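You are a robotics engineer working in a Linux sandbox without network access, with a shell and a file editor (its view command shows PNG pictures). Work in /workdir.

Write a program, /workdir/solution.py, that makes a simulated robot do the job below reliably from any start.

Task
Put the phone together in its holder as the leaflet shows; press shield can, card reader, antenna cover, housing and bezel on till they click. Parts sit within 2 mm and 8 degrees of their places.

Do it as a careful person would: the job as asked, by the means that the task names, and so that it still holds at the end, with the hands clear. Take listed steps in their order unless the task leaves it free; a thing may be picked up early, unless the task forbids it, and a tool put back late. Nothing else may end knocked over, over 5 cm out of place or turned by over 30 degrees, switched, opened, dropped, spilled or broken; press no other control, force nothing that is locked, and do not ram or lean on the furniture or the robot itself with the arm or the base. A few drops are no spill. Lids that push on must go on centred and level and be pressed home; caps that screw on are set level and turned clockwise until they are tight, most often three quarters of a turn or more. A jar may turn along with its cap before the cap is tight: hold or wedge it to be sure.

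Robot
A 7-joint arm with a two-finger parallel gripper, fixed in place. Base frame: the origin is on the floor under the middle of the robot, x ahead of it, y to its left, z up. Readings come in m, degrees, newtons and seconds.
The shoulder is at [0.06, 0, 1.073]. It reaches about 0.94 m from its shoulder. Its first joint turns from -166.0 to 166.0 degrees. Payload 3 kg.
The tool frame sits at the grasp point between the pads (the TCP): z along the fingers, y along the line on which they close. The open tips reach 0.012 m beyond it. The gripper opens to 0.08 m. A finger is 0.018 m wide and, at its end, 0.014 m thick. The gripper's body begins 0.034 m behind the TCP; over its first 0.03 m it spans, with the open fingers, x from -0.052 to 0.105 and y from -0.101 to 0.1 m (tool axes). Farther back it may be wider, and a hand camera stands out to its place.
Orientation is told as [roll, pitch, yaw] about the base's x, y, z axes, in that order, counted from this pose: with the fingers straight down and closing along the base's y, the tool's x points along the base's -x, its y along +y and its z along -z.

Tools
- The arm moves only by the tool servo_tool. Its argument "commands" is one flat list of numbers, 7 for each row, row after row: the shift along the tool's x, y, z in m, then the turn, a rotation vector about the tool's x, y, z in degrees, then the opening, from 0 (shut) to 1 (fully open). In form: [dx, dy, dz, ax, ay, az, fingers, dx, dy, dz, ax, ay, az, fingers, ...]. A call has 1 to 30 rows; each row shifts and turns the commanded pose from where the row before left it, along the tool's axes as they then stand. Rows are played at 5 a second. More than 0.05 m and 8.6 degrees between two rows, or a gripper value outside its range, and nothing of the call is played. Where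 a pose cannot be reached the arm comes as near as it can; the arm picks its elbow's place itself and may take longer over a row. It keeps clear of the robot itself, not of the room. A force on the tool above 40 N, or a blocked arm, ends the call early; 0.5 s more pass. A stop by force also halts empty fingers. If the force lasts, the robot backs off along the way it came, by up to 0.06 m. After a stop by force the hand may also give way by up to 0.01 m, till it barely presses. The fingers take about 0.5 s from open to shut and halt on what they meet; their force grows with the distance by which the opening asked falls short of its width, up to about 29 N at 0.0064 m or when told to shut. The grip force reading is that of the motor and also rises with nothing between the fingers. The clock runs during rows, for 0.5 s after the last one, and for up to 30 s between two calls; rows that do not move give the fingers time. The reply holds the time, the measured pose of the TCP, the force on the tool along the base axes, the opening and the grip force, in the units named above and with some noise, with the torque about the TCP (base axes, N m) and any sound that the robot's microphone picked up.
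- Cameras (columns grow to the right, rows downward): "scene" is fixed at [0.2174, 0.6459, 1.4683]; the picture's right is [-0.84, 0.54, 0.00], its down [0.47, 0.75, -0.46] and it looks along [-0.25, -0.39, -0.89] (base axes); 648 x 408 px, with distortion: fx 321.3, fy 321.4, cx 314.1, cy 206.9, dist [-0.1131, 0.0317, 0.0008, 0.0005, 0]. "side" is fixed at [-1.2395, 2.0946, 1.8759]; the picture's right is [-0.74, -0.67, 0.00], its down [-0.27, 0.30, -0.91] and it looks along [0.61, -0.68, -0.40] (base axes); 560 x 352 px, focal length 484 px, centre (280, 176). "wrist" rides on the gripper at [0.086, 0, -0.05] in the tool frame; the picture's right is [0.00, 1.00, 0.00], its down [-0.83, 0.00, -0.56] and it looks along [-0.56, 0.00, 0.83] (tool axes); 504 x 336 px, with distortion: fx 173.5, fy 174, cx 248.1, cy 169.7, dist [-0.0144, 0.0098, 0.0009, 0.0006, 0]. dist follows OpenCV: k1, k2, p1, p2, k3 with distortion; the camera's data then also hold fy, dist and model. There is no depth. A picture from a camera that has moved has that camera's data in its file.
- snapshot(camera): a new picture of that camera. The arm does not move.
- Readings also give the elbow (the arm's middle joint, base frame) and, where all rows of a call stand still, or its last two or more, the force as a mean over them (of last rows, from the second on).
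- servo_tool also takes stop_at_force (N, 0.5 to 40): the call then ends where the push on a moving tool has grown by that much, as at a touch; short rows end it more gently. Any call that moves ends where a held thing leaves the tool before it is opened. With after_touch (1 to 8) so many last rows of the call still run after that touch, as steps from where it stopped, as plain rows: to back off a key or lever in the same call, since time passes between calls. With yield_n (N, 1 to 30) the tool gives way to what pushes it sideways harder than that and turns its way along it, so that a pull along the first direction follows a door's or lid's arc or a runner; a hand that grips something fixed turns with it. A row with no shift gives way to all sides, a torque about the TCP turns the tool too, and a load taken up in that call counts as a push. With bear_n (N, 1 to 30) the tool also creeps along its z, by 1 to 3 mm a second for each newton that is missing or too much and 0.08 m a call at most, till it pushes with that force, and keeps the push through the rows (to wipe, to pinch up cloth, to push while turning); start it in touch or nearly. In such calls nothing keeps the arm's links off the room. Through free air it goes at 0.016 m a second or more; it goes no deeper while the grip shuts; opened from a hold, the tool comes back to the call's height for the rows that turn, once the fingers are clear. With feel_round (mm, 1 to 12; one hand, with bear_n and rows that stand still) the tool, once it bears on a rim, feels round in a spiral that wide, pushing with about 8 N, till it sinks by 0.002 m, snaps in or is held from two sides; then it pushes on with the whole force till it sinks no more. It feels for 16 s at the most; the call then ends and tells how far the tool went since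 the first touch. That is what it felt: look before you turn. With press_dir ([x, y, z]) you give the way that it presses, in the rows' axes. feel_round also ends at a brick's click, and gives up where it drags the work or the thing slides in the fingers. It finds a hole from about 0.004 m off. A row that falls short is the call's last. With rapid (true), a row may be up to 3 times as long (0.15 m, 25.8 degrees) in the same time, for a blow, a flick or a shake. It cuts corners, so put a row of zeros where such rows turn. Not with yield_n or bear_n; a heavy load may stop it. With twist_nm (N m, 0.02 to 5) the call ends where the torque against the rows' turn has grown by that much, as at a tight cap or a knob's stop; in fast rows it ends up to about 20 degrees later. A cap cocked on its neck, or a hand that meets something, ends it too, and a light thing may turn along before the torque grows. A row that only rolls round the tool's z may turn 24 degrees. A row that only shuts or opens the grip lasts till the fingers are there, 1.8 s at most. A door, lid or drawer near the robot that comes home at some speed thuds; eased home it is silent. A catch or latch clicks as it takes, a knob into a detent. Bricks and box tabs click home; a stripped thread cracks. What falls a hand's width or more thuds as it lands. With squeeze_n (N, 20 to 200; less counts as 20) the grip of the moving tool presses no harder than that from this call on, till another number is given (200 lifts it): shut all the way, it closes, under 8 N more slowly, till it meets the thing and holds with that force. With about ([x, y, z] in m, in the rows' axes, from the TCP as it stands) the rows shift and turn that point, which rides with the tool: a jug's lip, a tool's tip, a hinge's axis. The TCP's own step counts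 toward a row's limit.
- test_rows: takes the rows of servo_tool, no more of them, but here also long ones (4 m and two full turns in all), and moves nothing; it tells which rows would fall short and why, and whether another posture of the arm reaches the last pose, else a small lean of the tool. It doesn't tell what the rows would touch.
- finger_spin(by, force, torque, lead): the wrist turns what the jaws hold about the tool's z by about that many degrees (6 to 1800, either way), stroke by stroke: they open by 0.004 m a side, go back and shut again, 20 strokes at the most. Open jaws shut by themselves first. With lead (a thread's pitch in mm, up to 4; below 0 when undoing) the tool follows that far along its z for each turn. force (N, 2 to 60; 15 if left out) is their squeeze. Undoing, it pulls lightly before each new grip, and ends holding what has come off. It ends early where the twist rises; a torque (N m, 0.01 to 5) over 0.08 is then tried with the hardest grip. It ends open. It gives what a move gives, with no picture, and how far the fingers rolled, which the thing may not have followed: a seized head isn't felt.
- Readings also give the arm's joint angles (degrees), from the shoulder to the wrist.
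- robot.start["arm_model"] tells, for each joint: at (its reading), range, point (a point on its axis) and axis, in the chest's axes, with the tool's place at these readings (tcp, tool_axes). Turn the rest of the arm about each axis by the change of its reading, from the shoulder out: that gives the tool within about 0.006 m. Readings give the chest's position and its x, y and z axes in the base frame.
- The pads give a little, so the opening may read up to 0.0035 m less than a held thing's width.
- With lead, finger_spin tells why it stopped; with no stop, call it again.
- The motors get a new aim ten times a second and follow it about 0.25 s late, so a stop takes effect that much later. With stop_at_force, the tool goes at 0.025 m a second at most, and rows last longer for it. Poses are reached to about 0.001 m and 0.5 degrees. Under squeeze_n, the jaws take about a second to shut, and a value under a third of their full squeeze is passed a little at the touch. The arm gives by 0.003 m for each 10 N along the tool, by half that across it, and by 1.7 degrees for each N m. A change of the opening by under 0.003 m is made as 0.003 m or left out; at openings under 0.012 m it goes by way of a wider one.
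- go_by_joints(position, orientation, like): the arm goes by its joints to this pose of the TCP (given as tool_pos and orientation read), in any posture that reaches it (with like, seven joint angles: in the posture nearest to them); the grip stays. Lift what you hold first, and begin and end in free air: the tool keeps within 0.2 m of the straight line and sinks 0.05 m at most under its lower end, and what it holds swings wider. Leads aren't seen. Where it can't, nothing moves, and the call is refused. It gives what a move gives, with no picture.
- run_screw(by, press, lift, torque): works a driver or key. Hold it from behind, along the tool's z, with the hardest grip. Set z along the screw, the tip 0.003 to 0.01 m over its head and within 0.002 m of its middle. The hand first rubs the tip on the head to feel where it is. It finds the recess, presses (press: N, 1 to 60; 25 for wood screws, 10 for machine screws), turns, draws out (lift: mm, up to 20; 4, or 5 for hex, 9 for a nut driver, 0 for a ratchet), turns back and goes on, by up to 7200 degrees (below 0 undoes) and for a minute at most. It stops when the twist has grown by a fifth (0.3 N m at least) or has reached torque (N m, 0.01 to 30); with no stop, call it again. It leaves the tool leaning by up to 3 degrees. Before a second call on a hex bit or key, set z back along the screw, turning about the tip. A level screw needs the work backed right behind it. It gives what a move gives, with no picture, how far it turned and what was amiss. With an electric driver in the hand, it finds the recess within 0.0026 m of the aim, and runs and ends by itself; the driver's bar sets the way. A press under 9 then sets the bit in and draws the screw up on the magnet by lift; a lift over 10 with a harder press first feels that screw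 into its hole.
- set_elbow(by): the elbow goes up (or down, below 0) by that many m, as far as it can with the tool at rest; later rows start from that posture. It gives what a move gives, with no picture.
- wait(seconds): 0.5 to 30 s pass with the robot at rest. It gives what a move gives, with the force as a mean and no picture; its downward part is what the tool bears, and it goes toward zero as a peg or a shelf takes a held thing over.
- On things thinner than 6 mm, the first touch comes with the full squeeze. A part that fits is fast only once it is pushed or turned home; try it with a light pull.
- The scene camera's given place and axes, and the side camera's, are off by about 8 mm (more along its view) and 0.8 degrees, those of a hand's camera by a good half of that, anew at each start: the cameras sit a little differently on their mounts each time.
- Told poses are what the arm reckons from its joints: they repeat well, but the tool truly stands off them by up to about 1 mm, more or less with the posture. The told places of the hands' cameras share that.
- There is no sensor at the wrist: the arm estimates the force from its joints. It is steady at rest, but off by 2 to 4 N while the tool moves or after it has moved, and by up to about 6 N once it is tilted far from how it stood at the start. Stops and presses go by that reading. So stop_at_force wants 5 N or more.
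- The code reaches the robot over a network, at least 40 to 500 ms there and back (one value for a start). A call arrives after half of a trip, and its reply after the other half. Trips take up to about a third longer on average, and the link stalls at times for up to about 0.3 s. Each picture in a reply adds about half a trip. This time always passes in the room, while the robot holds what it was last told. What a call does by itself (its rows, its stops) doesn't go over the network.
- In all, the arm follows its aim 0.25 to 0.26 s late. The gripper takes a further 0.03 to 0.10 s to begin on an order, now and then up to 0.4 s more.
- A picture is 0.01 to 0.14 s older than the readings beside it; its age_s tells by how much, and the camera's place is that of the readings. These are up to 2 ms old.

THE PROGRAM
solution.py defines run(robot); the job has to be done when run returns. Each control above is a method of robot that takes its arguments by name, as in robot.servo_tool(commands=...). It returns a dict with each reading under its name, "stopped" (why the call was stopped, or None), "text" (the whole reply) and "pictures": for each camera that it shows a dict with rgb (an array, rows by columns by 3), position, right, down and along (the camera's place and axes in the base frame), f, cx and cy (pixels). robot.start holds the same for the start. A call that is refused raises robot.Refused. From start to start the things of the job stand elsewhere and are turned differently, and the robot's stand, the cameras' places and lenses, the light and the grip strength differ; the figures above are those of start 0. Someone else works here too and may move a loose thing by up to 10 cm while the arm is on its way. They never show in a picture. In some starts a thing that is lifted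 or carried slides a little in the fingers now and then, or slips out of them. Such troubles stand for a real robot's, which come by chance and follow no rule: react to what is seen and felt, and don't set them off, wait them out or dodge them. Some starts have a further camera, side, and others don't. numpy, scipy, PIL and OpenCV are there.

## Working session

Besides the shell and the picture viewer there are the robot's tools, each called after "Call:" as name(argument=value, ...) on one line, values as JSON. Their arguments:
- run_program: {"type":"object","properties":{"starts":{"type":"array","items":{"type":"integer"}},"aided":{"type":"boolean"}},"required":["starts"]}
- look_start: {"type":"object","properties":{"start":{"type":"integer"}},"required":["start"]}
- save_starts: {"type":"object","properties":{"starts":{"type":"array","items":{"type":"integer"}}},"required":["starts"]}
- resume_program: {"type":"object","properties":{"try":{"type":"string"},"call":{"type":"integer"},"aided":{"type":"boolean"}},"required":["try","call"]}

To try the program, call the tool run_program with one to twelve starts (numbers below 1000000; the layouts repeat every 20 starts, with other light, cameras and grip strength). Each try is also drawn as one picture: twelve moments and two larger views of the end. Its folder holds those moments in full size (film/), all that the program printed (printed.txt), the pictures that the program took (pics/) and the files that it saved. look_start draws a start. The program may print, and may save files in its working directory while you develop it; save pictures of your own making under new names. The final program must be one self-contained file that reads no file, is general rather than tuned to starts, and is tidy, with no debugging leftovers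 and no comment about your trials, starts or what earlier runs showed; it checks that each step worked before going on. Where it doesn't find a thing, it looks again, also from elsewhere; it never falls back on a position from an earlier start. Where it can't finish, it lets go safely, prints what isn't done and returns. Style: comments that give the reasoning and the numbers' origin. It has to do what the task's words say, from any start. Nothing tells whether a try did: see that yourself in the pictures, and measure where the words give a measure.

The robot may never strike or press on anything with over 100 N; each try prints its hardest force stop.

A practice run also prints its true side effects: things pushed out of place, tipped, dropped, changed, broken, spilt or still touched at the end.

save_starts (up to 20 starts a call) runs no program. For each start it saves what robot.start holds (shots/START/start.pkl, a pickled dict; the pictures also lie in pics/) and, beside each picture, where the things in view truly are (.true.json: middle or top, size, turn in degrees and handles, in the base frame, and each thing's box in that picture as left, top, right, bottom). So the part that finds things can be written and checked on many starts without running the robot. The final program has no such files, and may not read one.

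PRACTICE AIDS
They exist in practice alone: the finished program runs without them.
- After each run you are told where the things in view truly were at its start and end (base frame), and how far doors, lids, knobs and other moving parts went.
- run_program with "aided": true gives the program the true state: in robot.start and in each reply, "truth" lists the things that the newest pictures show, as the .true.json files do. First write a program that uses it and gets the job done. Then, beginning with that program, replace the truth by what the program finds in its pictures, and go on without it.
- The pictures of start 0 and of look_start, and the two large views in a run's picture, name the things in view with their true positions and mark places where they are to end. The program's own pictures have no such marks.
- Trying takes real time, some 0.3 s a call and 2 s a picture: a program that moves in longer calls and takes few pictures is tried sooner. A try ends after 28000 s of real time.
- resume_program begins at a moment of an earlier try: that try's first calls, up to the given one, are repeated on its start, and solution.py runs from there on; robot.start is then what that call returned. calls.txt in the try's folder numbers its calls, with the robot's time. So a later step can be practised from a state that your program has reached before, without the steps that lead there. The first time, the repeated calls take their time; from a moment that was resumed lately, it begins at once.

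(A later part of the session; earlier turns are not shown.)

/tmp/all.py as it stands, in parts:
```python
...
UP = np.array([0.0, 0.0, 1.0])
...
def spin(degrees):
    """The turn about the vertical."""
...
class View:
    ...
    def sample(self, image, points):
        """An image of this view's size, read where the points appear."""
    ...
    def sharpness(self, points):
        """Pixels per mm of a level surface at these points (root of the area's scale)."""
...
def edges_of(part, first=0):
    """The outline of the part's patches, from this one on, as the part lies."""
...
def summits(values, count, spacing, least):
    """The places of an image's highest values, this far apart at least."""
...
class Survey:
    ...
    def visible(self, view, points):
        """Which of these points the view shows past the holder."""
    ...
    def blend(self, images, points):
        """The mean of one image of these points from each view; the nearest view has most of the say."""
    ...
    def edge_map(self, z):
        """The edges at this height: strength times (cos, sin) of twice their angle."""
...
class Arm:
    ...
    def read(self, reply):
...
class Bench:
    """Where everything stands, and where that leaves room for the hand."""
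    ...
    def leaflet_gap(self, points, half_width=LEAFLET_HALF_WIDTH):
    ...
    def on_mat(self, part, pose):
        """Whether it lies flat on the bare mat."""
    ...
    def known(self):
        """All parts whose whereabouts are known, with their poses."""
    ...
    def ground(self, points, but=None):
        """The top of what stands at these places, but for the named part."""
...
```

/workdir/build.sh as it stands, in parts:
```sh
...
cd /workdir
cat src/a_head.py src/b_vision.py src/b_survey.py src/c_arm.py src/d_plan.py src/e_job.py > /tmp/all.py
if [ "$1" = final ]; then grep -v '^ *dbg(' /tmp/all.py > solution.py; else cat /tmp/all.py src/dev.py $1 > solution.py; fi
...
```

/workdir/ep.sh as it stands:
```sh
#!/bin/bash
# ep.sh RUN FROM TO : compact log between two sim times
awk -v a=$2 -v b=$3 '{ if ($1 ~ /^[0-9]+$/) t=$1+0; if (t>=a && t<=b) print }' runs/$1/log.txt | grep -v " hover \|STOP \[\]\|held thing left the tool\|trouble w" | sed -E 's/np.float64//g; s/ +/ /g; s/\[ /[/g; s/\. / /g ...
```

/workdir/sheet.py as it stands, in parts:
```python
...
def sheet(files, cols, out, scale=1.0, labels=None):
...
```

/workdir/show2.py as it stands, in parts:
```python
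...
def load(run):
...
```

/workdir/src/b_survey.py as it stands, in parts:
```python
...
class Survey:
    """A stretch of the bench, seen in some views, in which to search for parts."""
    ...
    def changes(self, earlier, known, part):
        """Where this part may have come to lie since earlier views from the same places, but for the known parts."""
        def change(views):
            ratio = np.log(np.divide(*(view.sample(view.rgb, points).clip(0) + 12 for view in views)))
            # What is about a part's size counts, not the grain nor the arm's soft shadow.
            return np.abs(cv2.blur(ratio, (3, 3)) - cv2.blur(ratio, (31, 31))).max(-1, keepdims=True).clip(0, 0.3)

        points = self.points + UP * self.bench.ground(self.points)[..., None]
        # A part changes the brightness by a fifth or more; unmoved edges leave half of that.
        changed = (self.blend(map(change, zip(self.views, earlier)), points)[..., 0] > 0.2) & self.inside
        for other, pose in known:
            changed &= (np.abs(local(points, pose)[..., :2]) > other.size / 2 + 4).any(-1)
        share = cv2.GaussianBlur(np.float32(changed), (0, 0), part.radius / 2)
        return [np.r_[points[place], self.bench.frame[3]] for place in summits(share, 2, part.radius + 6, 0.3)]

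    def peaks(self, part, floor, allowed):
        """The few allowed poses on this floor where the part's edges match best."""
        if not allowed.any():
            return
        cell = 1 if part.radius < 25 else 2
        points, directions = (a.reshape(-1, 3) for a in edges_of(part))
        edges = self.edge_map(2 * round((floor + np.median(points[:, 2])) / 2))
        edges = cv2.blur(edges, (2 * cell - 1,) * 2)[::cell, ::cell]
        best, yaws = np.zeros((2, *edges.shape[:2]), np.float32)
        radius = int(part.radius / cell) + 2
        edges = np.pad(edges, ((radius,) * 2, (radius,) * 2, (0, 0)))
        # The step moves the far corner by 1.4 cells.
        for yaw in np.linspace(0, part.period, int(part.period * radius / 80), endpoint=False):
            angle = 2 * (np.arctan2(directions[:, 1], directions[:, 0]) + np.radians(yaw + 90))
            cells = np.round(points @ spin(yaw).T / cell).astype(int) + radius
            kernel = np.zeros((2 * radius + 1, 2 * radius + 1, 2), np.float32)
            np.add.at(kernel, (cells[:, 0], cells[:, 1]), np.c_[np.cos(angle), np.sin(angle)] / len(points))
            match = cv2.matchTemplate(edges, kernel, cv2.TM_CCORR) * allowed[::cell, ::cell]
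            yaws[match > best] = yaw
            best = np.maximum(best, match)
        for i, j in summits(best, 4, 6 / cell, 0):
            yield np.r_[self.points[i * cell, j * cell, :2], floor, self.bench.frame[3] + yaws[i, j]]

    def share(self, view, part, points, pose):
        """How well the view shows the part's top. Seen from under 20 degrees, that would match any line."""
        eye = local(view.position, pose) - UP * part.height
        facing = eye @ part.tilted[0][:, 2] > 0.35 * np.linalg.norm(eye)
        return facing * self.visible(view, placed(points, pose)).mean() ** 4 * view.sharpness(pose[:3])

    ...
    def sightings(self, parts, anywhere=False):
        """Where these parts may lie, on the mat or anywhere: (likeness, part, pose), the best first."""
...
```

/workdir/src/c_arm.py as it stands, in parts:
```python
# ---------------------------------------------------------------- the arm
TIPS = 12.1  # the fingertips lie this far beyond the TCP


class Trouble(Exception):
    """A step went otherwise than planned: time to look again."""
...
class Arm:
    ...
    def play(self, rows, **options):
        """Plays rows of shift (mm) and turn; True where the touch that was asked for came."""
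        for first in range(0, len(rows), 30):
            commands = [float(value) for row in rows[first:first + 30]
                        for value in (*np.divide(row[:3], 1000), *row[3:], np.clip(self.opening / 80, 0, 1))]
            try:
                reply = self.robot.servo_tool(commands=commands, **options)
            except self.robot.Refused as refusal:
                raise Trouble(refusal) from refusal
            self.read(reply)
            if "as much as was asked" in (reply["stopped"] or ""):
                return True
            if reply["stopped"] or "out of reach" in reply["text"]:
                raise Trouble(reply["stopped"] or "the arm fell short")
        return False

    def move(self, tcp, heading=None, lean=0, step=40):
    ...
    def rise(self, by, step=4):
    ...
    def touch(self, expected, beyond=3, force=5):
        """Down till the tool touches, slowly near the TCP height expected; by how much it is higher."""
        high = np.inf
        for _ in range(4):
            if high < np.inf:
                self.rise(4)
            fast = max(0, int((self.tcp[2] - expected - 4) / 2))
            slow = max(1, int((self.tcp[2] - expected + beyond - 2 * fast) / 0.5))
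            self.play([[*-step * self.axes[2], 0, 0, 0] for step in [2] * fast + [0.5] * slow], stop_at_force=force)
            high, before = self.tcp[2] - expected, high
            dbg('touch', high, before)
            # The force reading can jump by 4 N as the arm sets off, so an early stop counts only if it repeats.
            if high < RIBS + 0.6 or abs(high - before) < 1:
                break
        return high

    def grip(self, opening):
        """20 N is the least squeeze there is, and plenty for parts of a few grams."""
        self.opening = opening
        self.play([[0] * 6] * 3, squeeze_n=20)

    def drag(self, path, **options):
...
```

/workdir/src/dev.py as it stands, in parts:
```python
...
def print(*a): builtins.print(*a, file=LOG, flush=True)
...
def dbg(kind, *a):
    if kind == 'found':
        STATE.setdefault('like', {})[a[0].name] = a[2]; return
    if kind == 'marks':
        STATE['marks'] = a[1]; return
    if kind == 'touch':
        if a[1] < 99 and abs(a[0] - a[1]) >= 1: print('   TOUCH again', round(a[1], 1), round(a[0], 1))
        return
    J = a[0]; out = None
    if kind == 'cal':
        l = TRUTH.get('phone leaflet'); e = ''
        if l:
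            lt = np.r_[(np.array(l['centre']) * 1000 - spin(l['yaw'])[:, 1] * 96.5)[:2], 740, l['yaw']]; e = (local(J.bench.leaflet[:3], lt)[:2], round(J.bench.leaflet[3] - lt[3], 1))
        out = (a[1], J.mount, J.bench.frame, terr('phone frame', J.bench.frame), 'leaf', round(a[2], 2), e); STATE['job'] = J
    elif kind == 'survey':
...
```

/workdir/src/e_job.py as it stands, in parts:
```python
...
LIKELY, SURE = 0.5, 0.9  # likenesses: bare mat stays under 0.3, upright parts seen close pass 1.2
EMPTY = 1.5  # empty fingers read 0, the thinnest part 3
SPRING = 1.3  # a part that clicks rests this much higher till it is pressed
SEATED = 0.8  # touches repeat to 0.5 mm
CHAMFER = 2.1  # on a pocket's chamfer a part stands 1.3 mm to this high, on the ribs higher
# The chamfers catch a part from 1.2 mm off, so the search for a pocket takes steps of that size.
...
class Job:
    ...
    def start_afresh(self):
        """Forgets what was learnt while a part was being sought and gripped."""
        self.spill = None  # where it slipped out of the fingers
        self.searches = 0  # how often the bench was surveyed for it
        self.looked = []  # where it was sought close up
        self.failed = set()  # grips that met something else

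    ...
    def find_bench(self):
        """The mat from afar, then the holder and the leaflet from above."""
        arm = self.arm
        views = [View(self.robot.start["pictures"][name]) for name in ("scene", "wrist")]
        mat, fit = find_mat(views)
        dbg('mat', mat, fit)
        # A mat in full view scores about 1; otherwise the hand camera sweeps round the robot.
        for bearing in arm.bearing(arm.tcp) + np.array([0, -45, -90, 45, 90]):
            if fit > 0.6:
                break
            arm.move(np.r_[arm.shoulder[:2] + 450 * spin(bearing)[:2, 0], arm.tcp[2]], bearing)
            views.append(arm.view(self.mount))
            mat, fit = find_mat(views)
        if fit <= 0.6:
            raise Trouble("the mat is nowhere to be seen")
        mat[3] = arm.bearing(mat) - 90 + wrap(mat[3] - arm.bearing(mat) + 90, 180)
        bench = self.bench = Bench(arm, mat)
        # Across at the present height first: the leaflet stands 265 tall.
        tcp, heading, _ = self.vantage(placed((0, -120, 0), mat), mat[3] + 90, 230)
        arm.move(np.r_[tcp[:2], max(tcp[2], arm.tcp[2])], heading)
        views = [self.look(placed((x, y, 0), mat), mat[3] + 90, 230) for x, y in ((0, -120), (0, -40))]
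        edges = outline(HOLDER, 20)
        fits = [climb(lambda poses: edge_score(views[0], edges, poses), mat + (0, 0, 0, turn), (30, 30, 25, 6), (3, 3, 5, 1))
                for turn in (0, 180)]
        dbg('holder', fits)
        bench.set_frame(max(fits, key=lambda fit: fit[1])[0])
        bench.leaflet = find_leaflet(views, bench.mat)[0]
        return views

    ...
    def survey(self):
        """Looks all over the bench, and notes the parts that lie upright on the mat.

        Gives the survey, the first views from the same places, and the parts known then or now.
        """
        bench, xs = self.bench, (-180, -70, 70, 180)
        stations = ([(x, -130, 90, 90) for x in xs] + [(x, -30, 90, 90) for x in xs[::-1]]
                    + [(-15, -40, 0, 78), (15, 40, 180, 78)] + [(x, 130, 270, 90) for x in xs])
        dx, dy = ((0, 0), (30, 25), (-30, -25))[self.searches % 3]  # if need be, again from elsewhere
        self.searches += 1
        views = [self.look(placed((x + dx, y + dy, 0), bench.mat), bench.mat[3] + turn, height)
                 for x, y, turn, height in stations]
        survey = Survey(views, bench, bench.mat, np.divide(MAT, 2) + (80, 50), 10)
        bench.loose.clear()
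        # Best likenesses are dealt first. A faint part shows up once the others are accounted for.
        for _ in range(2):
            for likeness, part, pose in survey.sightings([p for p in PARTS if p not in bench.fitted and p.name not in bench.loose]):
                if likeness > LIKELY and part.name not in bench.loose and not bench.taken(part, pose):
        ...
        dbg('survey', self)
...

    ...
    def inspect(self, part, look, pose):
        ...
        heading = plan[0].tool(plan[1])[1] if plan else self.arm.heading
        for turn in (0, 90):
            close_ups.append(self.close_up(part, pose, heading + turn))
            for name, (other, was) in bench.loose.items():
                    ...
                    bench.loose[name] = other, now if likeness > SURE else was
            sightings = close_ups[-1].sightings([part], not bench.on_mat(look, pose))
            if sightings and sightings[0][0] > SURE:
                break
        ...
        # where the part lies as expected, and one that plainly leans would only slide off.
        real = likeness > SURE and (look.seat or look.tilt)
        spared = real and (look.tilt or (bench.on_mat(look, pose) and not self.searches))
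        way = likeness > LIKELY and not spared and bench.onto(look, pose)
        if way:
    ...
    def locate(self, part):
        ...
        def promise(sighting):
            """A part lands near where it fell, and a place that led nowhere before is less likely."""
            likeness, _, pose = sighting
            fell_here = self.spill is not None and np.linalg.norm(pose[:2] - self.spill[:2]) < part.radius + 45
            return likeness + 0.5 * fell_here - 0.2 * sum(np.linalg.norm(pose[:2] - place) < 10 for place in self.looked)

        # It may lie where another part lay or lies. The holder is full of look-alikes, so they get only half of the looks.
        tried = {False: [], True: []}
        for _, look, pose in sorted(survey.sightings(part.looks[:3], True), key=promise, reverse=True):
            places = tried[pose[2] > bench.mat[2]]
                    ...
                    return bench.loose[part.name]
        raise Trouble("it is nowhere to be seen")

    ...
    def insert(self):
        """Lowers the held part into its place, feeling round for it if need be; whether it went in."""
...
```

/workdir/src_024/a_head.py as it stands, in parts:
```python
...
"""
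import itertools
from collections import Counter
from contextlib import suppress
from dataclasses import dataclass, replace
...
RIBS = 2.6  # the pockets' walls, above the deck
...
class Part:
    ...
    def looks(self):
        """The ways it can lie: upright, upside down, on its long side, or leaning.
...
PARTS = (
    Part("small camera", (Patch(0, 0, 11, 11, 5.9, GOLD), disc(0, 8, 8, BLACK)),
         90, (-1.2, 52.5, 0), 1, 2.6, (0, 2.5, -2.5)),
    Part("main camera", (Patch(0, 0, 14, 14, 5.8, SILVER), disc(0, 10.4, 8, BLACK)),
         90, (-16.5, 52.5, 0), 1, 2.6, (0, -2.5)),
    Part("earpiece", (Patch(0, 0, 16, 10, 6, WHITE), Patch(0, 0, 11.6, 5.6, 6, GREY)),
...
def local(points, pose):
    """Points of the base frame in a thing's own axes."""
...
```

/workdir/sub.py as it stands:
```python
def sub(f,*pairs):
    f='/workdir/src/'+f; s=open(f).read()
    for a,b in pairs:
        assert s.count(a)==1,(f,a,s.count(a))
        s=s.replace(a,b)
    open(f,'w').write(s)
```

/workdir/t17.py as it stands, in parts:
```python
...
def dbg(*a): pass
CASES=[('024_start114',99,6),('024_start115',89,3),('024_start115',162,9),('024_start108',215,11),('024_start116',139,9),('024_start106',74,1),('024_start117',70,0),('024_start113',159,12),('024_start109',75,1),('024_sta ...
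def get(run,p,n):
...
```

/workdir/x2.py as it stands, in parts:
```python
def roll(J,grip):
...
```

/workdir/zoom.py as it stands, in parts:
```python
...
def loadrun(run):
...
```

```bash
cd /workdir; ./ep.sh 026_start218 935 1440 | grep  "seat\| top \|press\|rubbed\|pick" | cut -c1-100; python - <<'E'
import pickle,numpy as np
S,fr,leaf=pickle.load(open('/workdir/runs/026_start218/shots.pkl','rb'))
print(fr)
for i in (10,70,74,75,76,79,80,81,84,85,86,89,90,91):
    t=S[i]['truth']; h=t['back housing']; f=t['phone frame']
    print(i+1,np.round(np.array(h['centre'])*1000),h['yaw'],h['tilt'],h['foot_top_z'],np.round(np.array(f['centre'])*1000),f['yaw'],f['tilt'])
E
```

```text
935 p69 pick POUCH BATTERY like 1.65 t90 s0 l0 g4 0 [0.3 -0.5 -0.2] 0 t0 floor 0.2
957 p70 seat [0.3 -0.5] -0.1 like 1.59 m2.6 [0.1 -0.2 -0.2] 0 t0
964 p70 top -0.2
967 p71 seat [0.4 0 ] -0.4 like 1.38 m2.0 [0.6 -0.2 -0.2] 0 t0
976 p71 top 0.3
980 p72 seat [-0.3 0.2] 0.0 like 1.45 m1.8 [1 -0.9 -0.2] 0 t0
988 p72 top 0.0
991 p73 seat [0.1 -0.4] 0.0 like 1.90 m2.1 [0.8 -0.2 -0.2] 0 t0
998 p73 top 0.1
1001 p74 seat [0 0.1] 0.1 like 0.96 m2.1 [0.1 -0.2 -0.2] 0 t0
1009 p74 top 0.2
1021 p75 pick BACK HOUSING like 1.97 t270 s0 l0 g4 0 [0.3 -0.3 -0.2] 0 t0 floor 1.8
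1073 p76 seat [-0.6 -0.1] 0.0 like 1.37 m2.0 [-0.1 -0.9 -0.2] 0 t0
1083 p76 top 0.1
1086 p77 seat [-0.6 -0.7] -0.4 like 1.38 m1.7 [0.3 -0.2 -0.2] 0 t0
1093 p77 top 0.1
1096 p78 seat [-0.6 -0.5] -0.4 like 1.90 m2.1 [-0.7 -0.2 -0.2] 0 t0
1103 p78 top 0.0
1106 p79 seat [-1 -0.2] 0.1 like 0.98 m2.1 [0.1 -0.2 -0.2] 0 t0
1115 p79 top 0.3
1128 p80 pick BACK HOUSING like 1.90 t270 s0 l0 g4 0 [0.6 -0 -0.2] -0 t0 floor -0.1
1176 p81 seat [-0.1 0.1] 0.4 like 1.34 m1.9 [-0.1 -0.9 -0.2] 0 t0
1186 p81 top -0.1
1189 p82 seat [-0.1 -0.1] 0.0 like 1.46 m1.8 [0.3 -0.2 -0.2] 0 t0
1196 p82 top 0.1
1198 p83 seat [-0.9 -0.3] -0.7 like 1.87 m2.1 [-0.7 -0.2 -0.2] -1 t0
1205 p83 top 0.1
1208 p84 seat [-0.6 0.2] 0.4 like 0.95 m2.1 [0.1 -0.2 -0.2] 0 t0
1218 p84 top 0.3
1232 p85 pick BACK HOUSING like 1.94 t270 s0 l0 g4 0 [1.4 -0.1 -0.2] 0 t0 floor 0.4
1277 p86 seat [-0.4 -0.3] 0.0 like 1.38 m2.0 [-0.1 -0.9 -0.2] 0 t0
1286 p86 top 0.1
1289 p87 seat [-0.5 -0.4] 0.8 like 1.43 m1.8 [0.3 -0.2 -0.2] 0 t0
1296 p87 top -0.1
1299 p88 seat [-0.4 -0.1] 0.4 like 1.89 m2.0 [0.8 -0.2 -0.2] 0 t0
1306 p88 top 0.2
1309 p89 seat [-0.8 -0 ] 0.4 like 0.94 m2.1 [0.1 -0.2 -0.2] 0 t0
1318 p89 top -0.1
1333 p90 pick BACK HOUSING like 2.01 t90 s0 l0 g4 0 [0.5 0.3 -0.2] 0 t0 floor 0.0
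1354 p91 seat [-0.4 0.7] -0.2 like 1.41 m2.2 [0.1 0.7 1.1] 0 t0
1361 p91 top 0.3
1372 p91 press 10.5 19.0 True
1389 p92 pick CAMERA BEZEL like 1.32 t180 s0 l0 g4 0 [-0.1 -0.1 -0.2] 0 t0 floor 0.1
1411 p93 seat [-0.4 -0.2] -0.3 like 1.16 m1.8 [0.8 -0.2 1.5] 0 t0
1419 p93 top 0.3
1435 p93 press 16.5 27.4 True
[321.4155539  576.55611526 747.2        -45.00489311]
11 [182. 679. 754.] -44.0 0 [0.747, 0.761] [322. 576. 774.] -45.0 0
71 [182. 679. 754.] -44.0 0 [0.747, 0.761] [322. 576. 774.] -45.0 0
75 [182. 679. 754.] -44.0 0 [0.747, 0.761] [322. 576. 774.] -45.0 0
76 [218. 682. 754.] -45.0 0 [0.747, 0.761] [321. 576. 774.] -45.0 0
77 [218. 682. 754.] -45.0 0 [0.747, 0.761] [321. 576. 774.] -45.0 0
80 [218. 682. 754.] -45.0 0 [0.747, 0.761] [321. 576. 774.] -45.0 0
81 [219. 682. 754.] -45.0 0 [0.747, 0.761] [321. 576. 774.] -45.0 0
82 [219. 682. 754.] -45.0 0 [0.747, 0.761] [321. 576. 774.] -45.0 0
85 [219. 682. 754.] -45.0 0 [0.747, 0.761] [322. 577. 774.] -45.0 0
86 [217. 682. 754.] -45.0 0 [0.747, 0.761] [321. 576. 774.] -45.0 0
87 [217. 682. 754.] -45.0 0 [0.747, 0.761] [321. 576. 774.] -45.0 0
90 [217. 682. 754.] -45.0 0 [0.747, 0.761] [321. 576. 774.] -45.0 0
91 [322. 577. 780.] -45.0 0 [0.773, 0.787] [322. 577. 774.] -45.0 0
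92 [322. 577. 779.] -45.0 0 [0.772, 0.786] [322. 577. 774.] -45.0 0
```

```bash
cd /workdir; cat > /tmp/p.py <<'E'
import sys; sys.path.insert(0,'/workdir')
from sub import sub
sub('c_arm.py',
('''        high = np.inf
        for _ in range(4):
            if high < np.inf:
                self.rise(4)
            fast''','''        high = np.inf
        while True:
            fast'''),
('''            # The force reading can jump by 4 N as the arm sets off, so an early stop counts only if it repeats.
            if high < RIBS + 0.6 or abs(high - before) < 1:
                break
        return high
''','''            # The force reading can drift by 5 N in free air, so an early stop counts only if the tool gets no farther.
            if high < SEATED or before - high < 0.4:
                return high
'''),
('''            if "as much as was asked" in (reply["stopped"] or ""):
                return True
            if reply["stopped"] or "out of reach" in reply["text"]:
                raise Trouble(reply["stopped"] or "the arm fell short")
        return False
''','''            # A folded arm is so stiff that even a slow touch can end at the 40 N stop.
            if "stop_at_force" in options and re.search("as was asked|passed its limit", reply["stopped"] or ""):
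                return
            if reply["stopped"] or "out of reach" in reply["text"]:
                raise Trouble(reply["stopped"] or "the arm fell short")
'''),
('''"""Plays rows of shift (mm) and turn; True where the touch that was asked for came."""''','''"""Plays rows of shift (mm) and turn, to their end or to the touch that was asked for."""'''),
('''TIPS = 12.1  # the fingertips lie this far beyond the TCP
''','''TIPS = 12.1  # the fingertips lie this far beyond the TCP
SEATED = 0.8  # touches repeat to 0.5 mm
'''),
('''        self.opening = opening
        self.play([[0] * 6] * 3, squeeze_n=20)
''','''        self.opening, width = opening, np.inf
        while abs(self.width - width) > 3:  # from wide open, the fingers take more than one call
            width = self.width
            self.play([[0] * 6] * 3, squeeze_n=20)
            if self.width < EMPTY or abs(self.width - width) < 12:
                break
'''),
)
sub('c_arm.py',('''        self.opening, width = opening, np.inf
        while abs(self.width - width) > 3:  # from wide open, the fingers take more than one call
            width = self.width
            self.play([[0] * 6] * 3, squeeze_n=20)
            if self.width < EMPTY or abs(self.width - width) < 12:
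                break
''','''        self.opening = opening
        self.play([[0] * 6] * 3, squeeze_n=20)
'''))
sub('a_head.py',('import itertools\n','import itertools\nimport re\n'))
sub('b_survey.py',('> -15\n','> -3  # not behind its foot\n'))
sub('e_job.py',
('SEATED = 0.8  # touches repeat to 0.5 mm\n',''),
('''        self.searches = 0  # how often the bench was surveyed for it
''','''        self.sought = False  # whether the bench was surveyed for it
        self.misses = 0  # how often in vain
'''),
('''[self.searches % 3]  # if need be, again from elsewhere
        self.searches += 1
''','''[self.misses % 3]  # if need be, again from elsewhere
        self.sought = bool(self.earlier)
'''),
('''        for turn in (0, 90):
            close_ups.append(''','''        expected = bench.on_mat(look, pose) and not self.sought
        marked = [part] if expected else [look for look in part.looks if look.seat]
        for turn in (0, 90):
            close_ups.append('''),
('''sightings([part], not bench.on_mat(look, pose))''','''sightings(marked, not expected)'''),
('''        real = likeness > SURE and (look.seat or look.tilt)
        spared = real and (look.tilt or (bench.on_mat(look, pose) and not self.searches))
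''','''        real = likeness > SURE and look.seat
        spared = real and (look.tilt or (expected and bench.on_mat(look, pose)))
'''),
('survey.sightings(part.looks[:3], True)','survey.sightings(part.looks, True)'),
('''        raise Trouble("it is nowhere to be seen")''','''        self.misses += 1
        raise Trouble("it is nowhere to be seen")'''),
('''        arm = self.arm
        if self.held:
            arm.grip(arm.opening)  # fingers that have just lost the part are still on their way
''','''        arm, width = self.arm, np.inf
        if self.held:
            while arm.width < width - 0.5:  # fingers that have just lost the part are still on their way
                width = arm.width
                arm.grip(0)
'''),
)
sub('dev.py',("abs(a[0] - a[1]) >= 1:","abs(a[0] - a[1]) >= .4:"))
E
python /tmp/p.py; ./build.sh; cat > t19.py <<'E'
"""t19.py RUN lastpic nfitted: fallback ranking offline"""
from t17 import *
import cProfile,pstats
run,p,n=sys.argv[1],int(sys.argv[2]),int(sys.argv[3])
S,V,fr,leaf=loadrun(run); B=Bench(None,fr); B.leaflet=leaf; B.fitted=list(PARTS[:n]); T=S[p-1]['truth']; part=PARTS[n]
U=Survey(V[p-14:p],B,fr,(310,170),10); t=np.array(T[part.name]['centre'])*1000
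for q in PARTS[n+1:]: B.loose[q.name]=q,np.r_[np.array(T[q.name]['centre'][:2])*1000,fr[2],T[q.name]['yaw']]
pr=cProfile.Profile(); pr.enable(); ss=U.sightings(part.looks,True); pr.disable()
print('true',local(t,fr),T[part.name]['tilt']); places=[]
for l,look,q in ss:
    if all(np.linalg.norm(q[:2]-x)>10 for x in places) and len(places)<7:
        places.append(q[:2]); print('  ',bool(look.seat),look.tilt,look.size,local(q[:3],fr),round(l,2))
st=pstats.Stats(pr).stats
print([(k[2],v[1],round(v[3],1)) for k,v in sorted(st.items(),key=lambda kv:-kv[1][3])[:14]])
E
export OMP_NUM_THREADS=1; (timeout 560 python t19.py 026_start209 46 2 > o0 2>&1 & timeout 560 python t19.py 026_start217 75 7 > o1 2>&1; wait); cat o0 o1
```

```text
1522 solution.py
true [ -6.2 122.4   0.8] 47
   False 0 [16.  6.] [ 191.2 -104.8    7. ] 0.67
   False 30 [10.  16.9] [ 202.9 -107.9    0. ] 0.65
   False 0 [16.  6.] [-28.4 -36.1  24.5] 0.65
   False 50 [11. 16.] [ 215.4 -106.    -7. ] 0.63
   False 0 [10. 16.] [186.   34.6   3.5] 0.63
   False 0 [16.  6.] [ 24.1 159.7  -7. ] 0.57
   False 30 [10.  16.9] [-10.  -82.9   7. ] 0.53
[('sightings', 1, 159.9), ('peaks', 483, 115.9), ('<matchTemplate>', 3772, 71.3), ('judge', 373, 43.4), ('edge_map', 94, 40.5), ('blend', 20, 40.4), ('sample', 19716, 30.4), ('<genexpr>', 1119, 28.9), ('fit_edges', 746, 28.8), ('climb', 746, 28.8), ('project', 42704, 28.0), ('<lambda>', 3197, 27.8), ('edge_score', 8743, 27.8), ('visible', 5502, 25.1)]
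true [-53.7   8.   17.7] 37
   False 0 [50.   3.6] [  6.5 -92.2  17.5] 0.63
   False 0 [50.   3.6] [-205.4   25.9   14. ] 0.54
   True 30 [50.  22.2] [-52.9   9.3   7. ] 0.53
   False 0 [50.   3.6] [-31.7   5.   24.5] 0.45
   True -50 [50.  18.9] [ -2.1 -58.6  17.5] 0.42
   False 0 [50.   3.6] [ 42.4 -22.2  24.5] 0.42
   False 0 [50.   3.6] [-126.4   24.7    7. ] 0.4
[('sightings', 1, 264.3), ('peaks', 606, 132.5), ('judge', 456, 131.1), ('sample', 19804, 88.0), ('<genexpr>', 1362, 83.2), ('fit_edges', 908, 83.1), ('climb', 908, 83.1), ('edge_score', 8698, 81.8), ('<lambda>', 3724, 81.8), ('<matchTemplate>', 7610, 73.9), ('project', 44004, 73.1), ('edge_map', 114, 52.6), ('blend', 30, 52.5), ('colour_score', 908, 43.6)]
```

```bash
cd /workdir; python zoom.py 026_start209 30 45:-6,122,0 44 43 42 41 38 39 46; cat > t20.py <<'E'
from t17 import *
run,p,n=sys.argv[1],int(sys.argv[2]),int(sys.argv[3])
S,V,fr,leaf=loadrun(run); B=Bench(None,fr); B.leaflet=leaf; B.fitted=list(PARTS[:n]); T=S[p-1]['truth']; part=PARTS[n]
t=np.array(T[part.name]['centre'])*1000; print(T[part.name]['yaw']-fr[3],local(leaf[:3],fr),leaf[3]-fr[3],B.leaflet_gap(t))
U=Survey(V[p-14:p],B,t,(12,12),20)
for l,look,q in U.sightings(part.looks,True)[:6]: print('  ',bool(look.seat),look.tilt,look.axis,look.size,local(q[:3],fr),round(q[3]-fr[3]),round(l,2))
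print([(p-13+i,round(float(v.sharpness(t)*U.visible(v,t[None])[0]),2)) for i,v in enumerate(U.views)])
E
OMP_NUM_THREADS=1 timeout 500 python t20.py 026_start209 46 2
```

```text
-114.24444723698296 [ 44. 162.  -7.] -3.75 31.172669507456277
   True 50 1 [14.9 10. ] [ -6.3 122.7  -7. ] 79 0.94
   False 50 0 [10.  14.9] [-11.4 121.3  -7. ] 437 0.63
   True 50 1 [14.9 10. ] [ -6.2 122.8  -7. ] 441 0.59
   False 50 0 [10.  14.9] [ -9.5 119.3  -7. ] 332 0.51
   False 50 1 [11. 16.] [ -7.5 116.5  -7. ] 80 0.41
   False 0 0 [16.  6.] [ -9.8 118.9   0. ] -8 0.4
[(33, 0.0), (34, 0.0), (35, 0.0), (36, 0.0), (37, 0.75), (38, 0.74), (39, 0.73), (40, 0.73), (41, 0.0), (42, 1.58), (43, 0.0), (44, 1.63), (45, 1.62), (46, 0.0)]
```

View /workdir/v/a.png

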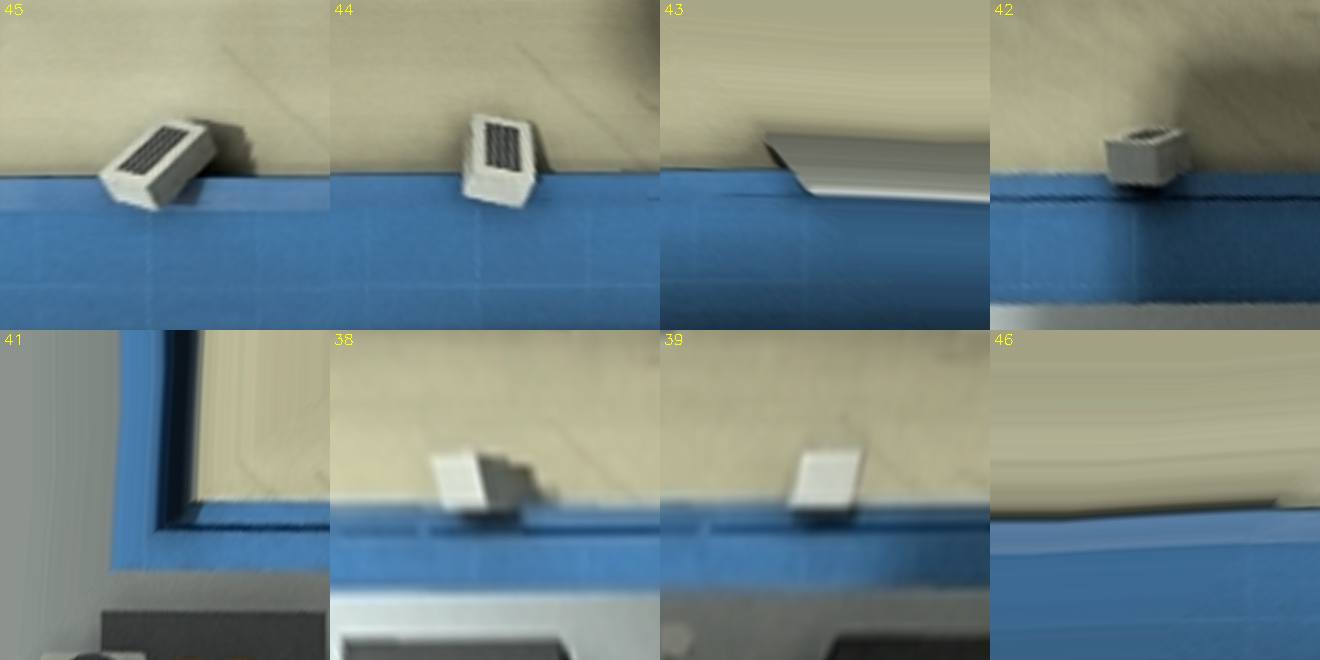

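```bash
cd /workdir; cat > t21.py <<'E'
from t17 import *
def maps(U,part,floor,allowed):
    cell=1 if part.radius<25 else 2
    points,directions=(a.reshape(-1,3) for a in edges_of(part))
    edges=U.edge_map(2*round((floor+np.median(points[:,2]))/2)); edges=cv2.blur(edges,(2*cell-1,)*2)[::cell,::cell]
    best=np.zeros((2,*edges.shape[:2]),np.float32); radius=int(part.radius/cell)+2
    edges=np.pad(edges,((radius,)*2,(radius,)*2,(0,0))); along=np.abs(directions[:,0])>np.abs(directions[:,1])
    for yaw in np.linspace(0,part.period,int(part.period*radius/80),endpoint=False):
        angle=2*(np.arctan2(directions[:,1],directions[:,0])+np.radians(yaw+90)); cells=np.round(points@spin(yaw).T/cell).astype(int)+radius; m=[]
        for w in (along,~along):
            k=np.zeros((2*radius+1,2*radius+1,2),np.float32); np.add.at(k,(cells[w,0],cells[w,1]),np.c_[np.cos(angle),np.sin(angle)][w]/len(points))
            m.append(cv2.matchTemplate(edges,k,cv2.TM_CCORR)*allowed[::cell,::cell])
        best[0]=np.maximum(best[0],m[0]+m[1]); best[1]=np.maximum(best[1],np.sqrt(m[0].clip(0)*m[1].clip(0)))
    return best,cell
for run,p,n,level in [('026_start209',46,2,-2),('026_start209',84,2,-2),('024_start109',24,2,-2),('026_start217',75,7,0),('024_start115',162,9,5),('024_start115',89,3,7)][int(sys.argv[1])::2]:
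    S,V,fr,leaf=loadrun(run); B=Bench(None,fr); B.leaflet=leaf; B.fitted=list(PARTS[:n]); T=S[p-1]['truth']; part=PARTS[n]
    U=Survey(V[p-14:p],B,fr,(310,170),10); t=np.array(T[part.name]['centre'])*1000
    for q in PARTS[n+1:]: B.loose[q.name]=q,np.r_[np.array(T[q.name]['centre'][:2])*1000,fr[2],T[q.name]['yaw']]
    levels=np.round((B.ground(U.points)-fr[2])/3.5); o=[]
    for look in part.looks:
        if not look.seat and look.tilt: continue
        near=np.ones((int(2*look.radius) if look.tilt else 5,)*2); allowed=cv2.dilate(np.float32(levels==level),near)*U.inside
        if look.tilt: allowed*=cv2.dilate(np.float32(levels>level),near)
        best,cell=maps(U,look,fr[2]+level*3.5,allowed); r=[]
        for b in best: r.append(next((k+1 for k,(i,j) in enumerate(summits(b,60,6/cell,0)) if np.linalg.norm(U.points[i*cell,j*cell,:2]-t[:2])<5),99))
        o.append((int(bool(look.seat)),look.tilt,*r))
    print(run,p,part.name,o,flush=True)
E
export OMP_NUM_THREADS=1; (timeout 560 python t21.py 0 > o0 2>&1 & timeout 560 python t21.py 1 > o1 2>&1; wait); cat o0 o1
```

```text
026_start209 46 earpiece [(1, 0, 7, 1), (0, 0, 7, 1), (0, 0, 99, 2), (1, 30, 29, 2), (1, 50, 58, 2), (1, 30, 24, 4), (1, 50, 32, 9)]
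024_start109 24 earpiece [(1, 0, 99, 5), (0, 0, 50, 7), (0, 0, 43, 3), (1, 30, 99, 32), (1, 50, 99, 44), (1, 30, 99, 21), (1, 50, 53, 13)]
024_start115 162 card reader [(1, 0, 6, 2), (0, 0, 7, 2), (0, 0, 99, 27), (1, 30, 1, 1), (1, 50, 2, 1), (1, 30, 2, 1), (1, 50, 5, 1)]
026_start209 84 earpiece [(1, 0, 4, 1), (0, 0, 5, 2), (0, 0, 99, 5), (1, 30, 29, 2), (1, 50, 99, 4), (1, 30, 32, 4), (1, 50, 28, 5)]
026_start217 75 main board [(1, 0, 15, 23), (0, 0, 99, 99), (0, 0, 99, 99), (1, 30, 7, 2), (1, 50, 30, 8), (1, 30, 1, 1), (1, 50, 53, 10), (1, -30, 10, 2), (1, -50, 33, 9), (1, -30, 5, 1), (1, -50, 7, 18)]
024_start115 89 charging port [(1, 0, 1, 1), (0, 0, 1, 1), (0, 0, 99, 14), (1, 30, 4, 4), (1, 50, 7, 5), (1, 30, 2, 2), (1, 50, 2, 2), (1, -30, 2, 1), (1, -50, 5, 3), (1, -30, 2, 2), (1, -50, 2, 2)]
```

```bash
cd /workdir; cat > t22.py <<'E'
from t17 import *
ims=[];lab=[]
for run,p,n in [('026_start209',46,2),('026_start209',84,2),('024_start109',24,2),('026_start217',75,7),('024_start116',139,9),('024_start106',74,1),('026_start212',77,7),('023_start109',24,2),('024_start113',159,12),('024_start116',77,4)][int(sys.argv[1])::2]:
    S,V,fr,leaf=loadrun(run); B=Bench(None,fr); B.leaflet=leaf; B.fitted=list(PARTS[:n]); T=S[p-1]['truth']; part=PARTS[n]
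    U=Survey(V[p-14:p],B,fr,(310,170),10); t=np.array(T[part.name]['centre'])*1000
    for q in PARTS[n+1:]+(PARTS[:n] if p==24 else ()): B.loose[q.name]=q,np.r_[np.array(T[q.name]['centre'][:2])*1000,fr[2],T[q.name]['yaw']]
    points=U.points+UP*B.ground(U.points)[...,None]
    seen=np.log(U.blend((v.sample(v.rgb,points).clip(0) for v in U.views),points)+12)
    ch=np.min([np.abs(cv2.blur(r,(3,3))-cv2.blur(r,(31,31))).max(-1) for r in (seen-np.roll(seen,by,ax) for by in (40,-40) for ax in (0,1))],0)
    changed=(ch>.2)&U.inside
    for q,w in B.known(): changed&=(np.abs(local(points,w)[...,:2])>q.size/2+4).any(-1)
    changed&=points[...,2]<=fr[2]
    share=cv2.GaussianBlur(np.float32(changed),(0,0),part.radius/2); sh=share.copy()
    print(run,p,part.name,[(local(points[k],fr)[:2].astype(int).tolist(),int(np.linalg.norm(points[k][:2]-t[:2])),round(float(sh[k]),2)) for k in summits(share,4,part.radius+6,.1)],flush=True)
    im=np.uint8(np.clip((np.exp(seen)-12)*1.2,0,255))[...,::-1].copy(); im[changed]=(0,0,255); ims.append(np.ascontiguousarray(im.transpose(1,0,2)[::-1])); lab.append(run[-3:])
sheet(ims[:4],2,'v/a%s.png'%sys.argv[1],1,lab[:4])
E
export OMP_NUM_THREADS=1; (timeout 560 python t22.py 0 > o0 2>&1 & timeout 560 python t22.py 1 > o1 2>&1; wait); cat o0 o1
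```

```text
026_start209 46 earpiece [([-44, -162], 287, 0.89), ([211, -108], 317, 0.83), ([-30, -160], 284, 0.79), ([-143, 151], 140, 0.76)]
024_start109 24 earpiece [([-48, -160], 286, 0.89), ([-32, -162], 285, 0.8), ([128, -160], 314, 0.76), ([217, -113], 326, 0.74)]
024_start116 139 card reader [([193, -106], 296, 0.84), ([-139, -153], 228, 0.68), ([-43, -165], 224, 0.61), ([210, -104], 310, 0.61)]
026_start212 77 main board [([195, -105], 58, 0.46), ([257, -101], 6, 0.44), ([-145, 159], 474, 0.28), ([-143, -162], 401, 0.26)]
024_start113 159 camera bezel [([195, -105], 156, 0.55), ([90, 1], 9, 0.46), ([-147, -160], 280, 0.39), ([-150, 159], 279, 0.38)]
026_start209 84 earpiece [([172, -154], 329, 0.97), ([-11, -149], 272, 0.96), ([-110, -154], 296, 0.96), ([18, -161], 286, 0.89)]
026_start217 75 main board [([-10, -143], 156, 0.67), ([195, -114], 276, 0.59), ([-114, -150], 169, 0.52), ([179, -149], 280, 0.51)]
024_start106 74 main camera [([-234, 147], 209, 0.89), ([-49, -163], 178, 0.84), ([47, 162], 191, 0.83), ([-190, 152], 181, 0.8)]
023_start109 24 earpiece [([-51, -162], 287, 0.9), ([-37, -160], 284, 0.84), ([-126, -156], 302, 0.74), ([126, -160], 312, 0.73)]
024_start116 77 loudspeaker [([142, 3], 1, 0.8), ([207, -113], 132, 0.75), ([188, -106], 117, 0.67), ([141, -161], 163, 0.56)]
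```

View /workdir/v/a0.png

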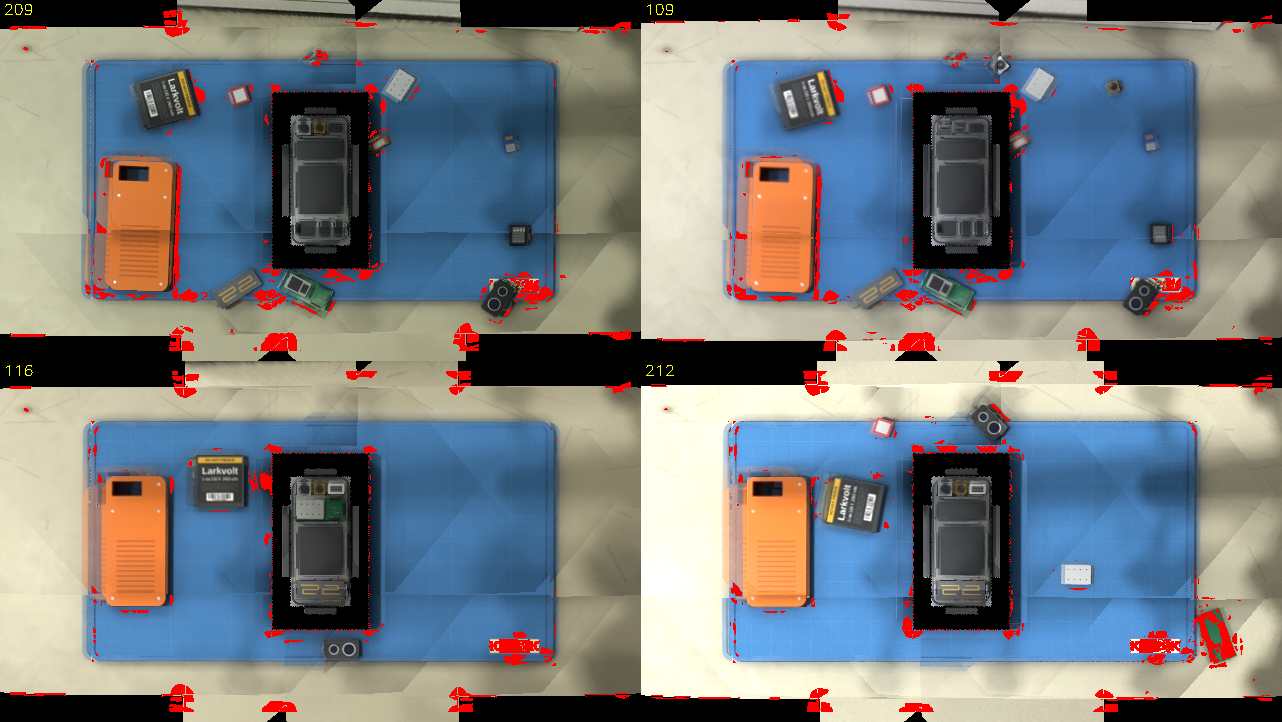

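```bash
cd /workdir; cat > /tmp/p.py <<'E'
import sys; sys.path.insert(0,'/workdir')
from sub import sub
s=open('/workdir/src/b_survey.py').read()
a=s.index('    def peaks('); b=s.index('    def share(')
s=s[:a]+'''    def peaks(self, part, floor, allowed):
        """The few allowed poses on this floor where the part's edges match best."""
        if not allowed.any():
            return
        cell = 1 if part.radius < 25 else 2
        radius = int(part.radius / cell) + 2
        points, directions = (a.reshape(-1, 3) for a in edges_of(part))
        edges = self.edge_map(2 * round((floor + np.median(points[:, 2])) / 2))
        edges = np.pad(cv2.blur(edges, (2 * cell - 1,) * 2)[::cell, ::cell], ((radius,) * 2, (radius,) * 2, (0, 0)))
        left, top, width, height = cv2.boundingRect(np.uint8(allowed[::cell, ::cell]))
        edges = edges[top:top + height + 2 * radius, left:left + width + 2 * radius]
        places, allowed = (a[::cell, ::cell][top:top + height, left:left + width] for a in (self.points, allowed))
        best, yaws = np.zeros((2, height, width), np.float32)
        crosswise = np.int_(np.abs(directions[:, 0]) > np.abs(directions[:, 1]))
        # The step moves the far corner by 1.4 cells.
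        for yaw in np.linspace(0, part.period, int(part.period * radius / 80), endpoint=False):
            angle = 2 * (np.arctan2(directions[:, 1], directions[:, 0]) + np.radians(yaw + 90))
            cells = np.round(points @ spin(yaw).T / cell).astype(int) + radius
            kernels = np.zeros((2, 2 * radius + 1, 2 * radius + 1, 2), np.float32)
            np.add.at(kernels, (crosswise, cells[:, 0], cells[:, 1]), np.c_[np.cos(angle), np.sin(angle)])
            # Both the lengthwise and the crosswise edges must show, or every long straight line would match.
            match = allowed * np.prod([cv2.matchTemplate(edges, kernel, cv2.TM_CCORR).clip(0) for kernel in kernels], 0)
            yaws[match > best] = yaw
            best = np.maximum(best, match)
        for place in summits(best, 4, 6 / cell, 0):
            yield np.r_[places[place][:2], floor, self.bench.frame[3] + yaws[place]]

'''+s[b:]
open('/workdir/src/b_survey.py','w').write(s)
sub('b_survey.py',
('''        points = self.points + UP * self.bench.ground(self.points)[..., None]
''','''        floor = self.points + UP * self.bench.ground(self.points)[..., None]
        points = floor + UP * 2
'''),
('np.r_[points[place], self.bench.frame[3]]','np.r_[floor[place], self.bench.frame[3]]'))
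E
python /tmp/p.py; cat > t19.py <<'E'
"""t19.py: fallback ranking offline"""
from t17 import *
for run,p,n in [('026_start209',46,2),('026_start209',84,2),('024_start109',24,2),('026_start217',75,7),('023_start109',24,2),('026_start209',24,2)][int(sys.argv[1])::2]:
    S,V,fr,leaf=loadrun(run); B=Bench(None,fr); B.leaflet=leaf; B.fitted=list(PARTS[:n*(p>24)]); T=S[p-1]['truth']; part=PARTS[n]
    U=Survey(V[p-14:p],B,fr,(310,170),10); t=np.array(T[part.name]['centre'])*1000
    for q in PARTS:
        if q!=part and q not in B.fitted: B.loose[q.name]=q,np.r_[np.array(T[q.name]['centre'][:2])*1000,fr[2],T[q.name]['yaw']]
    t0=time.time(); ss=U.sightings([l for l in part.looks if l.seat or not l.tilt],True); print(run,p,round(time.time()-t0),'s')
    for marked in (1,0):
        places=[]; o=[]
        for l,look,q in ss:
            if bool(look.seat)==marked and all(np.linalg.norm(q[:2]-x)>10 for x in places):
                places.append(q[:2]); hit=np.linalg.norm(q[:2]-t[:2])<10
                if len(places)<6 or hit: o.append('%s%d:%.2f/%d@%d,%d'%('*'*int(hit),len(places),l,look.tilt,*local(q[:3],fr)[:2]))
        print('  ',marked,*o,flush=True)
E
export OMP_NUM_THREADS=1; (timeout 570 python t19.py 0 > o0 2>&1 & timeout 570 python t19.py 1 > o1 2>&1; wait); cat o0 o1
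```

```text
026_start209 46 101 s
   1 1:0.69/50@202,-108 2:0.52/30@-15,50 3:0.49/30@-20,-45 4:0.48/0@175,-108 *5:0.29/30@-5,124
   0 1:0.67/0@191,-104 2:0.63/0@185,34 3:0.53/0@208,-104 4:0.53/0@-30,-88 5:0.52/0@-148,90 *30:0.05/0@-7,122
024_start109 24 127 s
   1 1:1.08/50@203,-104 2:0.51/50@-21,-45 3:0.46/0@176,-108 4:0.35/50@-57,-90 5:0.30/0@32,115
   0 1:1.00/0@212,-105 2:0.65/0@-81,86 3:0.61/0@76,98 *4:0.57/0@-9,118 5:0.57/0@-2,-121
023_start109 24 128 s
   1 1:0.69/50@203,-108 2:0.53/0@-17,-107 3:0.49/0@176,-108 4:0.39/0@-21,-46 5:0.27/0@16,50 *18:0.14/0@-4,123
   0 1:0.66/0@-36,-43 2:0.61/0@209,-107 3:0.59/0@-80,86 4:0.54/0@75,94 5:0.52/0@-98,-114 *28:-0.01/0@-6,122
026_start209 84 99 s
   1 1:0.82/50@205,-101 *2:0.64/30@-6,122 3:0.57/0@-10,-109 4:0.52/0@177,-106 5:0.43/30@-15,51
   0 1:0.72/0@-28,-85 2:0.64/0@40,-34 3:0.60/0@-79,87 4:0.58/0@-11,-62 5:0.56/0@192,-101 *27:0.18/0@-5,121
026_start217 75 320 s
   1 *1:0.53/30@-52,9 2:0.31/30@194,-106 3:0.26/-50@5,39 4:0.26/0@0,55 5:0.25/-30@15,37
   0 1:0.45/0@-211,-94 2:0.42/0@-194,81 3:0.38/0@-101,80 4:0.36/0@-209,97 5:0.35/0@140,95
026_start209 24 113 s
   1 1:1.15/50@202,-104 2:0.50/0@174,-108 3:0.49/50@-20,-48 4:0.33/50@-37,-90 5:0.25/0@189,-57 *12:0.16/0@-4,123
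   0 1:0.72/0@203,-105 2:0.59/0@76,93 3:0.58/0@185,34 4:0.53/0@-27,-36 5:0.52/0@-148,90 *34:-0.10/0@-3,122
```

```bash
cd /workdir; cat > /tmp/p.py <<'E'
import sys; sys.path.insert(0,'/workdir')
from sub import sub
sub('b_survey.py',
('''        for place in summits(best, 4, 6 / cell, 0):''','''        # No one height suits all edges of a leaning part, so it stands out less.
        for place in summits(best, 4 + int(allowed.sum() / 1200) * bool(part.tilt), 6 / cell, 0):'''))
sub('e_job.py',
('survey.sightings(part.looks, True)','survey.sightings(looks, True)'),
('''        tried = {False: [], True: []}
''','''        tried, looks = {False: [], True: []}, [look for look in part.looks if look.seat or not look.tilt]
'''),
('''            """A part lands near where it fell, and a place that led nowhere before is less likely."""
            likeness, _, pose = sighting
''','''            """A part lands near where it fell, markings seldom mislead, and a place that led nowhere is less likely."""
            likeness, look, pose = sighting
'''),
('''            return likeness + 0.5 * fell_here - 0.2 * sum(np.linalg.norm(pose[:2] - place) < 10 for place in self.looked)''',
'''            in_vain = sum(np.linalg.norm(pose[:2] - place) < 10 for place in self.looked)
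            return likeness + 0.5 * fell_here + 0.3 * bool(look.seat) - 0.25 * in_vain'''),
('''(look.tilt or (expected and bench.on_mat(look, pose)))''','''(not self.failed if look.tilt else expected and bench.on_mat(look, pose))'''),
)
E
python /tmp/p.py; sed -i "s/('026_start217',75,7),//" t19.py; export OMP_NUM_THREADS=1; (timeout 570 python t19.py 0 > o0 2>&1 & timeout 570 python t19.py 1 > o1 2>&1; wait); grep -hv "^   0" o0 o1
```

```text
026_start209 46 172 s
   1 *1:0.94/50@-6,122 2:0.69/50@202,-108 3:0.52/30@-15,50 4:0.49/30@-20,-45 5:0.48/0@175,-108
024_start109 24 162 s
   1 1:1.08/50@203,-104 *2:0.85/50@-8,123 3:0.51/50@-21,-45 4:0.46/0@176,-108 5:0.40/30@21,-55
026_start209 24 165 s
   1 1:1.15/50@202,-104 *2:0.78/50@-6,123 3:0.50/0@174,-108 4:0.49/50@-20,-48 5:0.38/30@201,-115
026_start209 84 164 s
   1 1:0.82/50@205,-101 *2:0.77/50@-6,122 3:0.57/0@-10,-109 4:0.52/0@177,-106 5:0.43/30@-15,51
023_start109 24 154 s
   1 1:0.69/50@203,-108 *2:0.69/50@-6,122 3:0.53/0@-17,-107 4:0.49/0@176,-108 5:0.39/0@-21,-46
```

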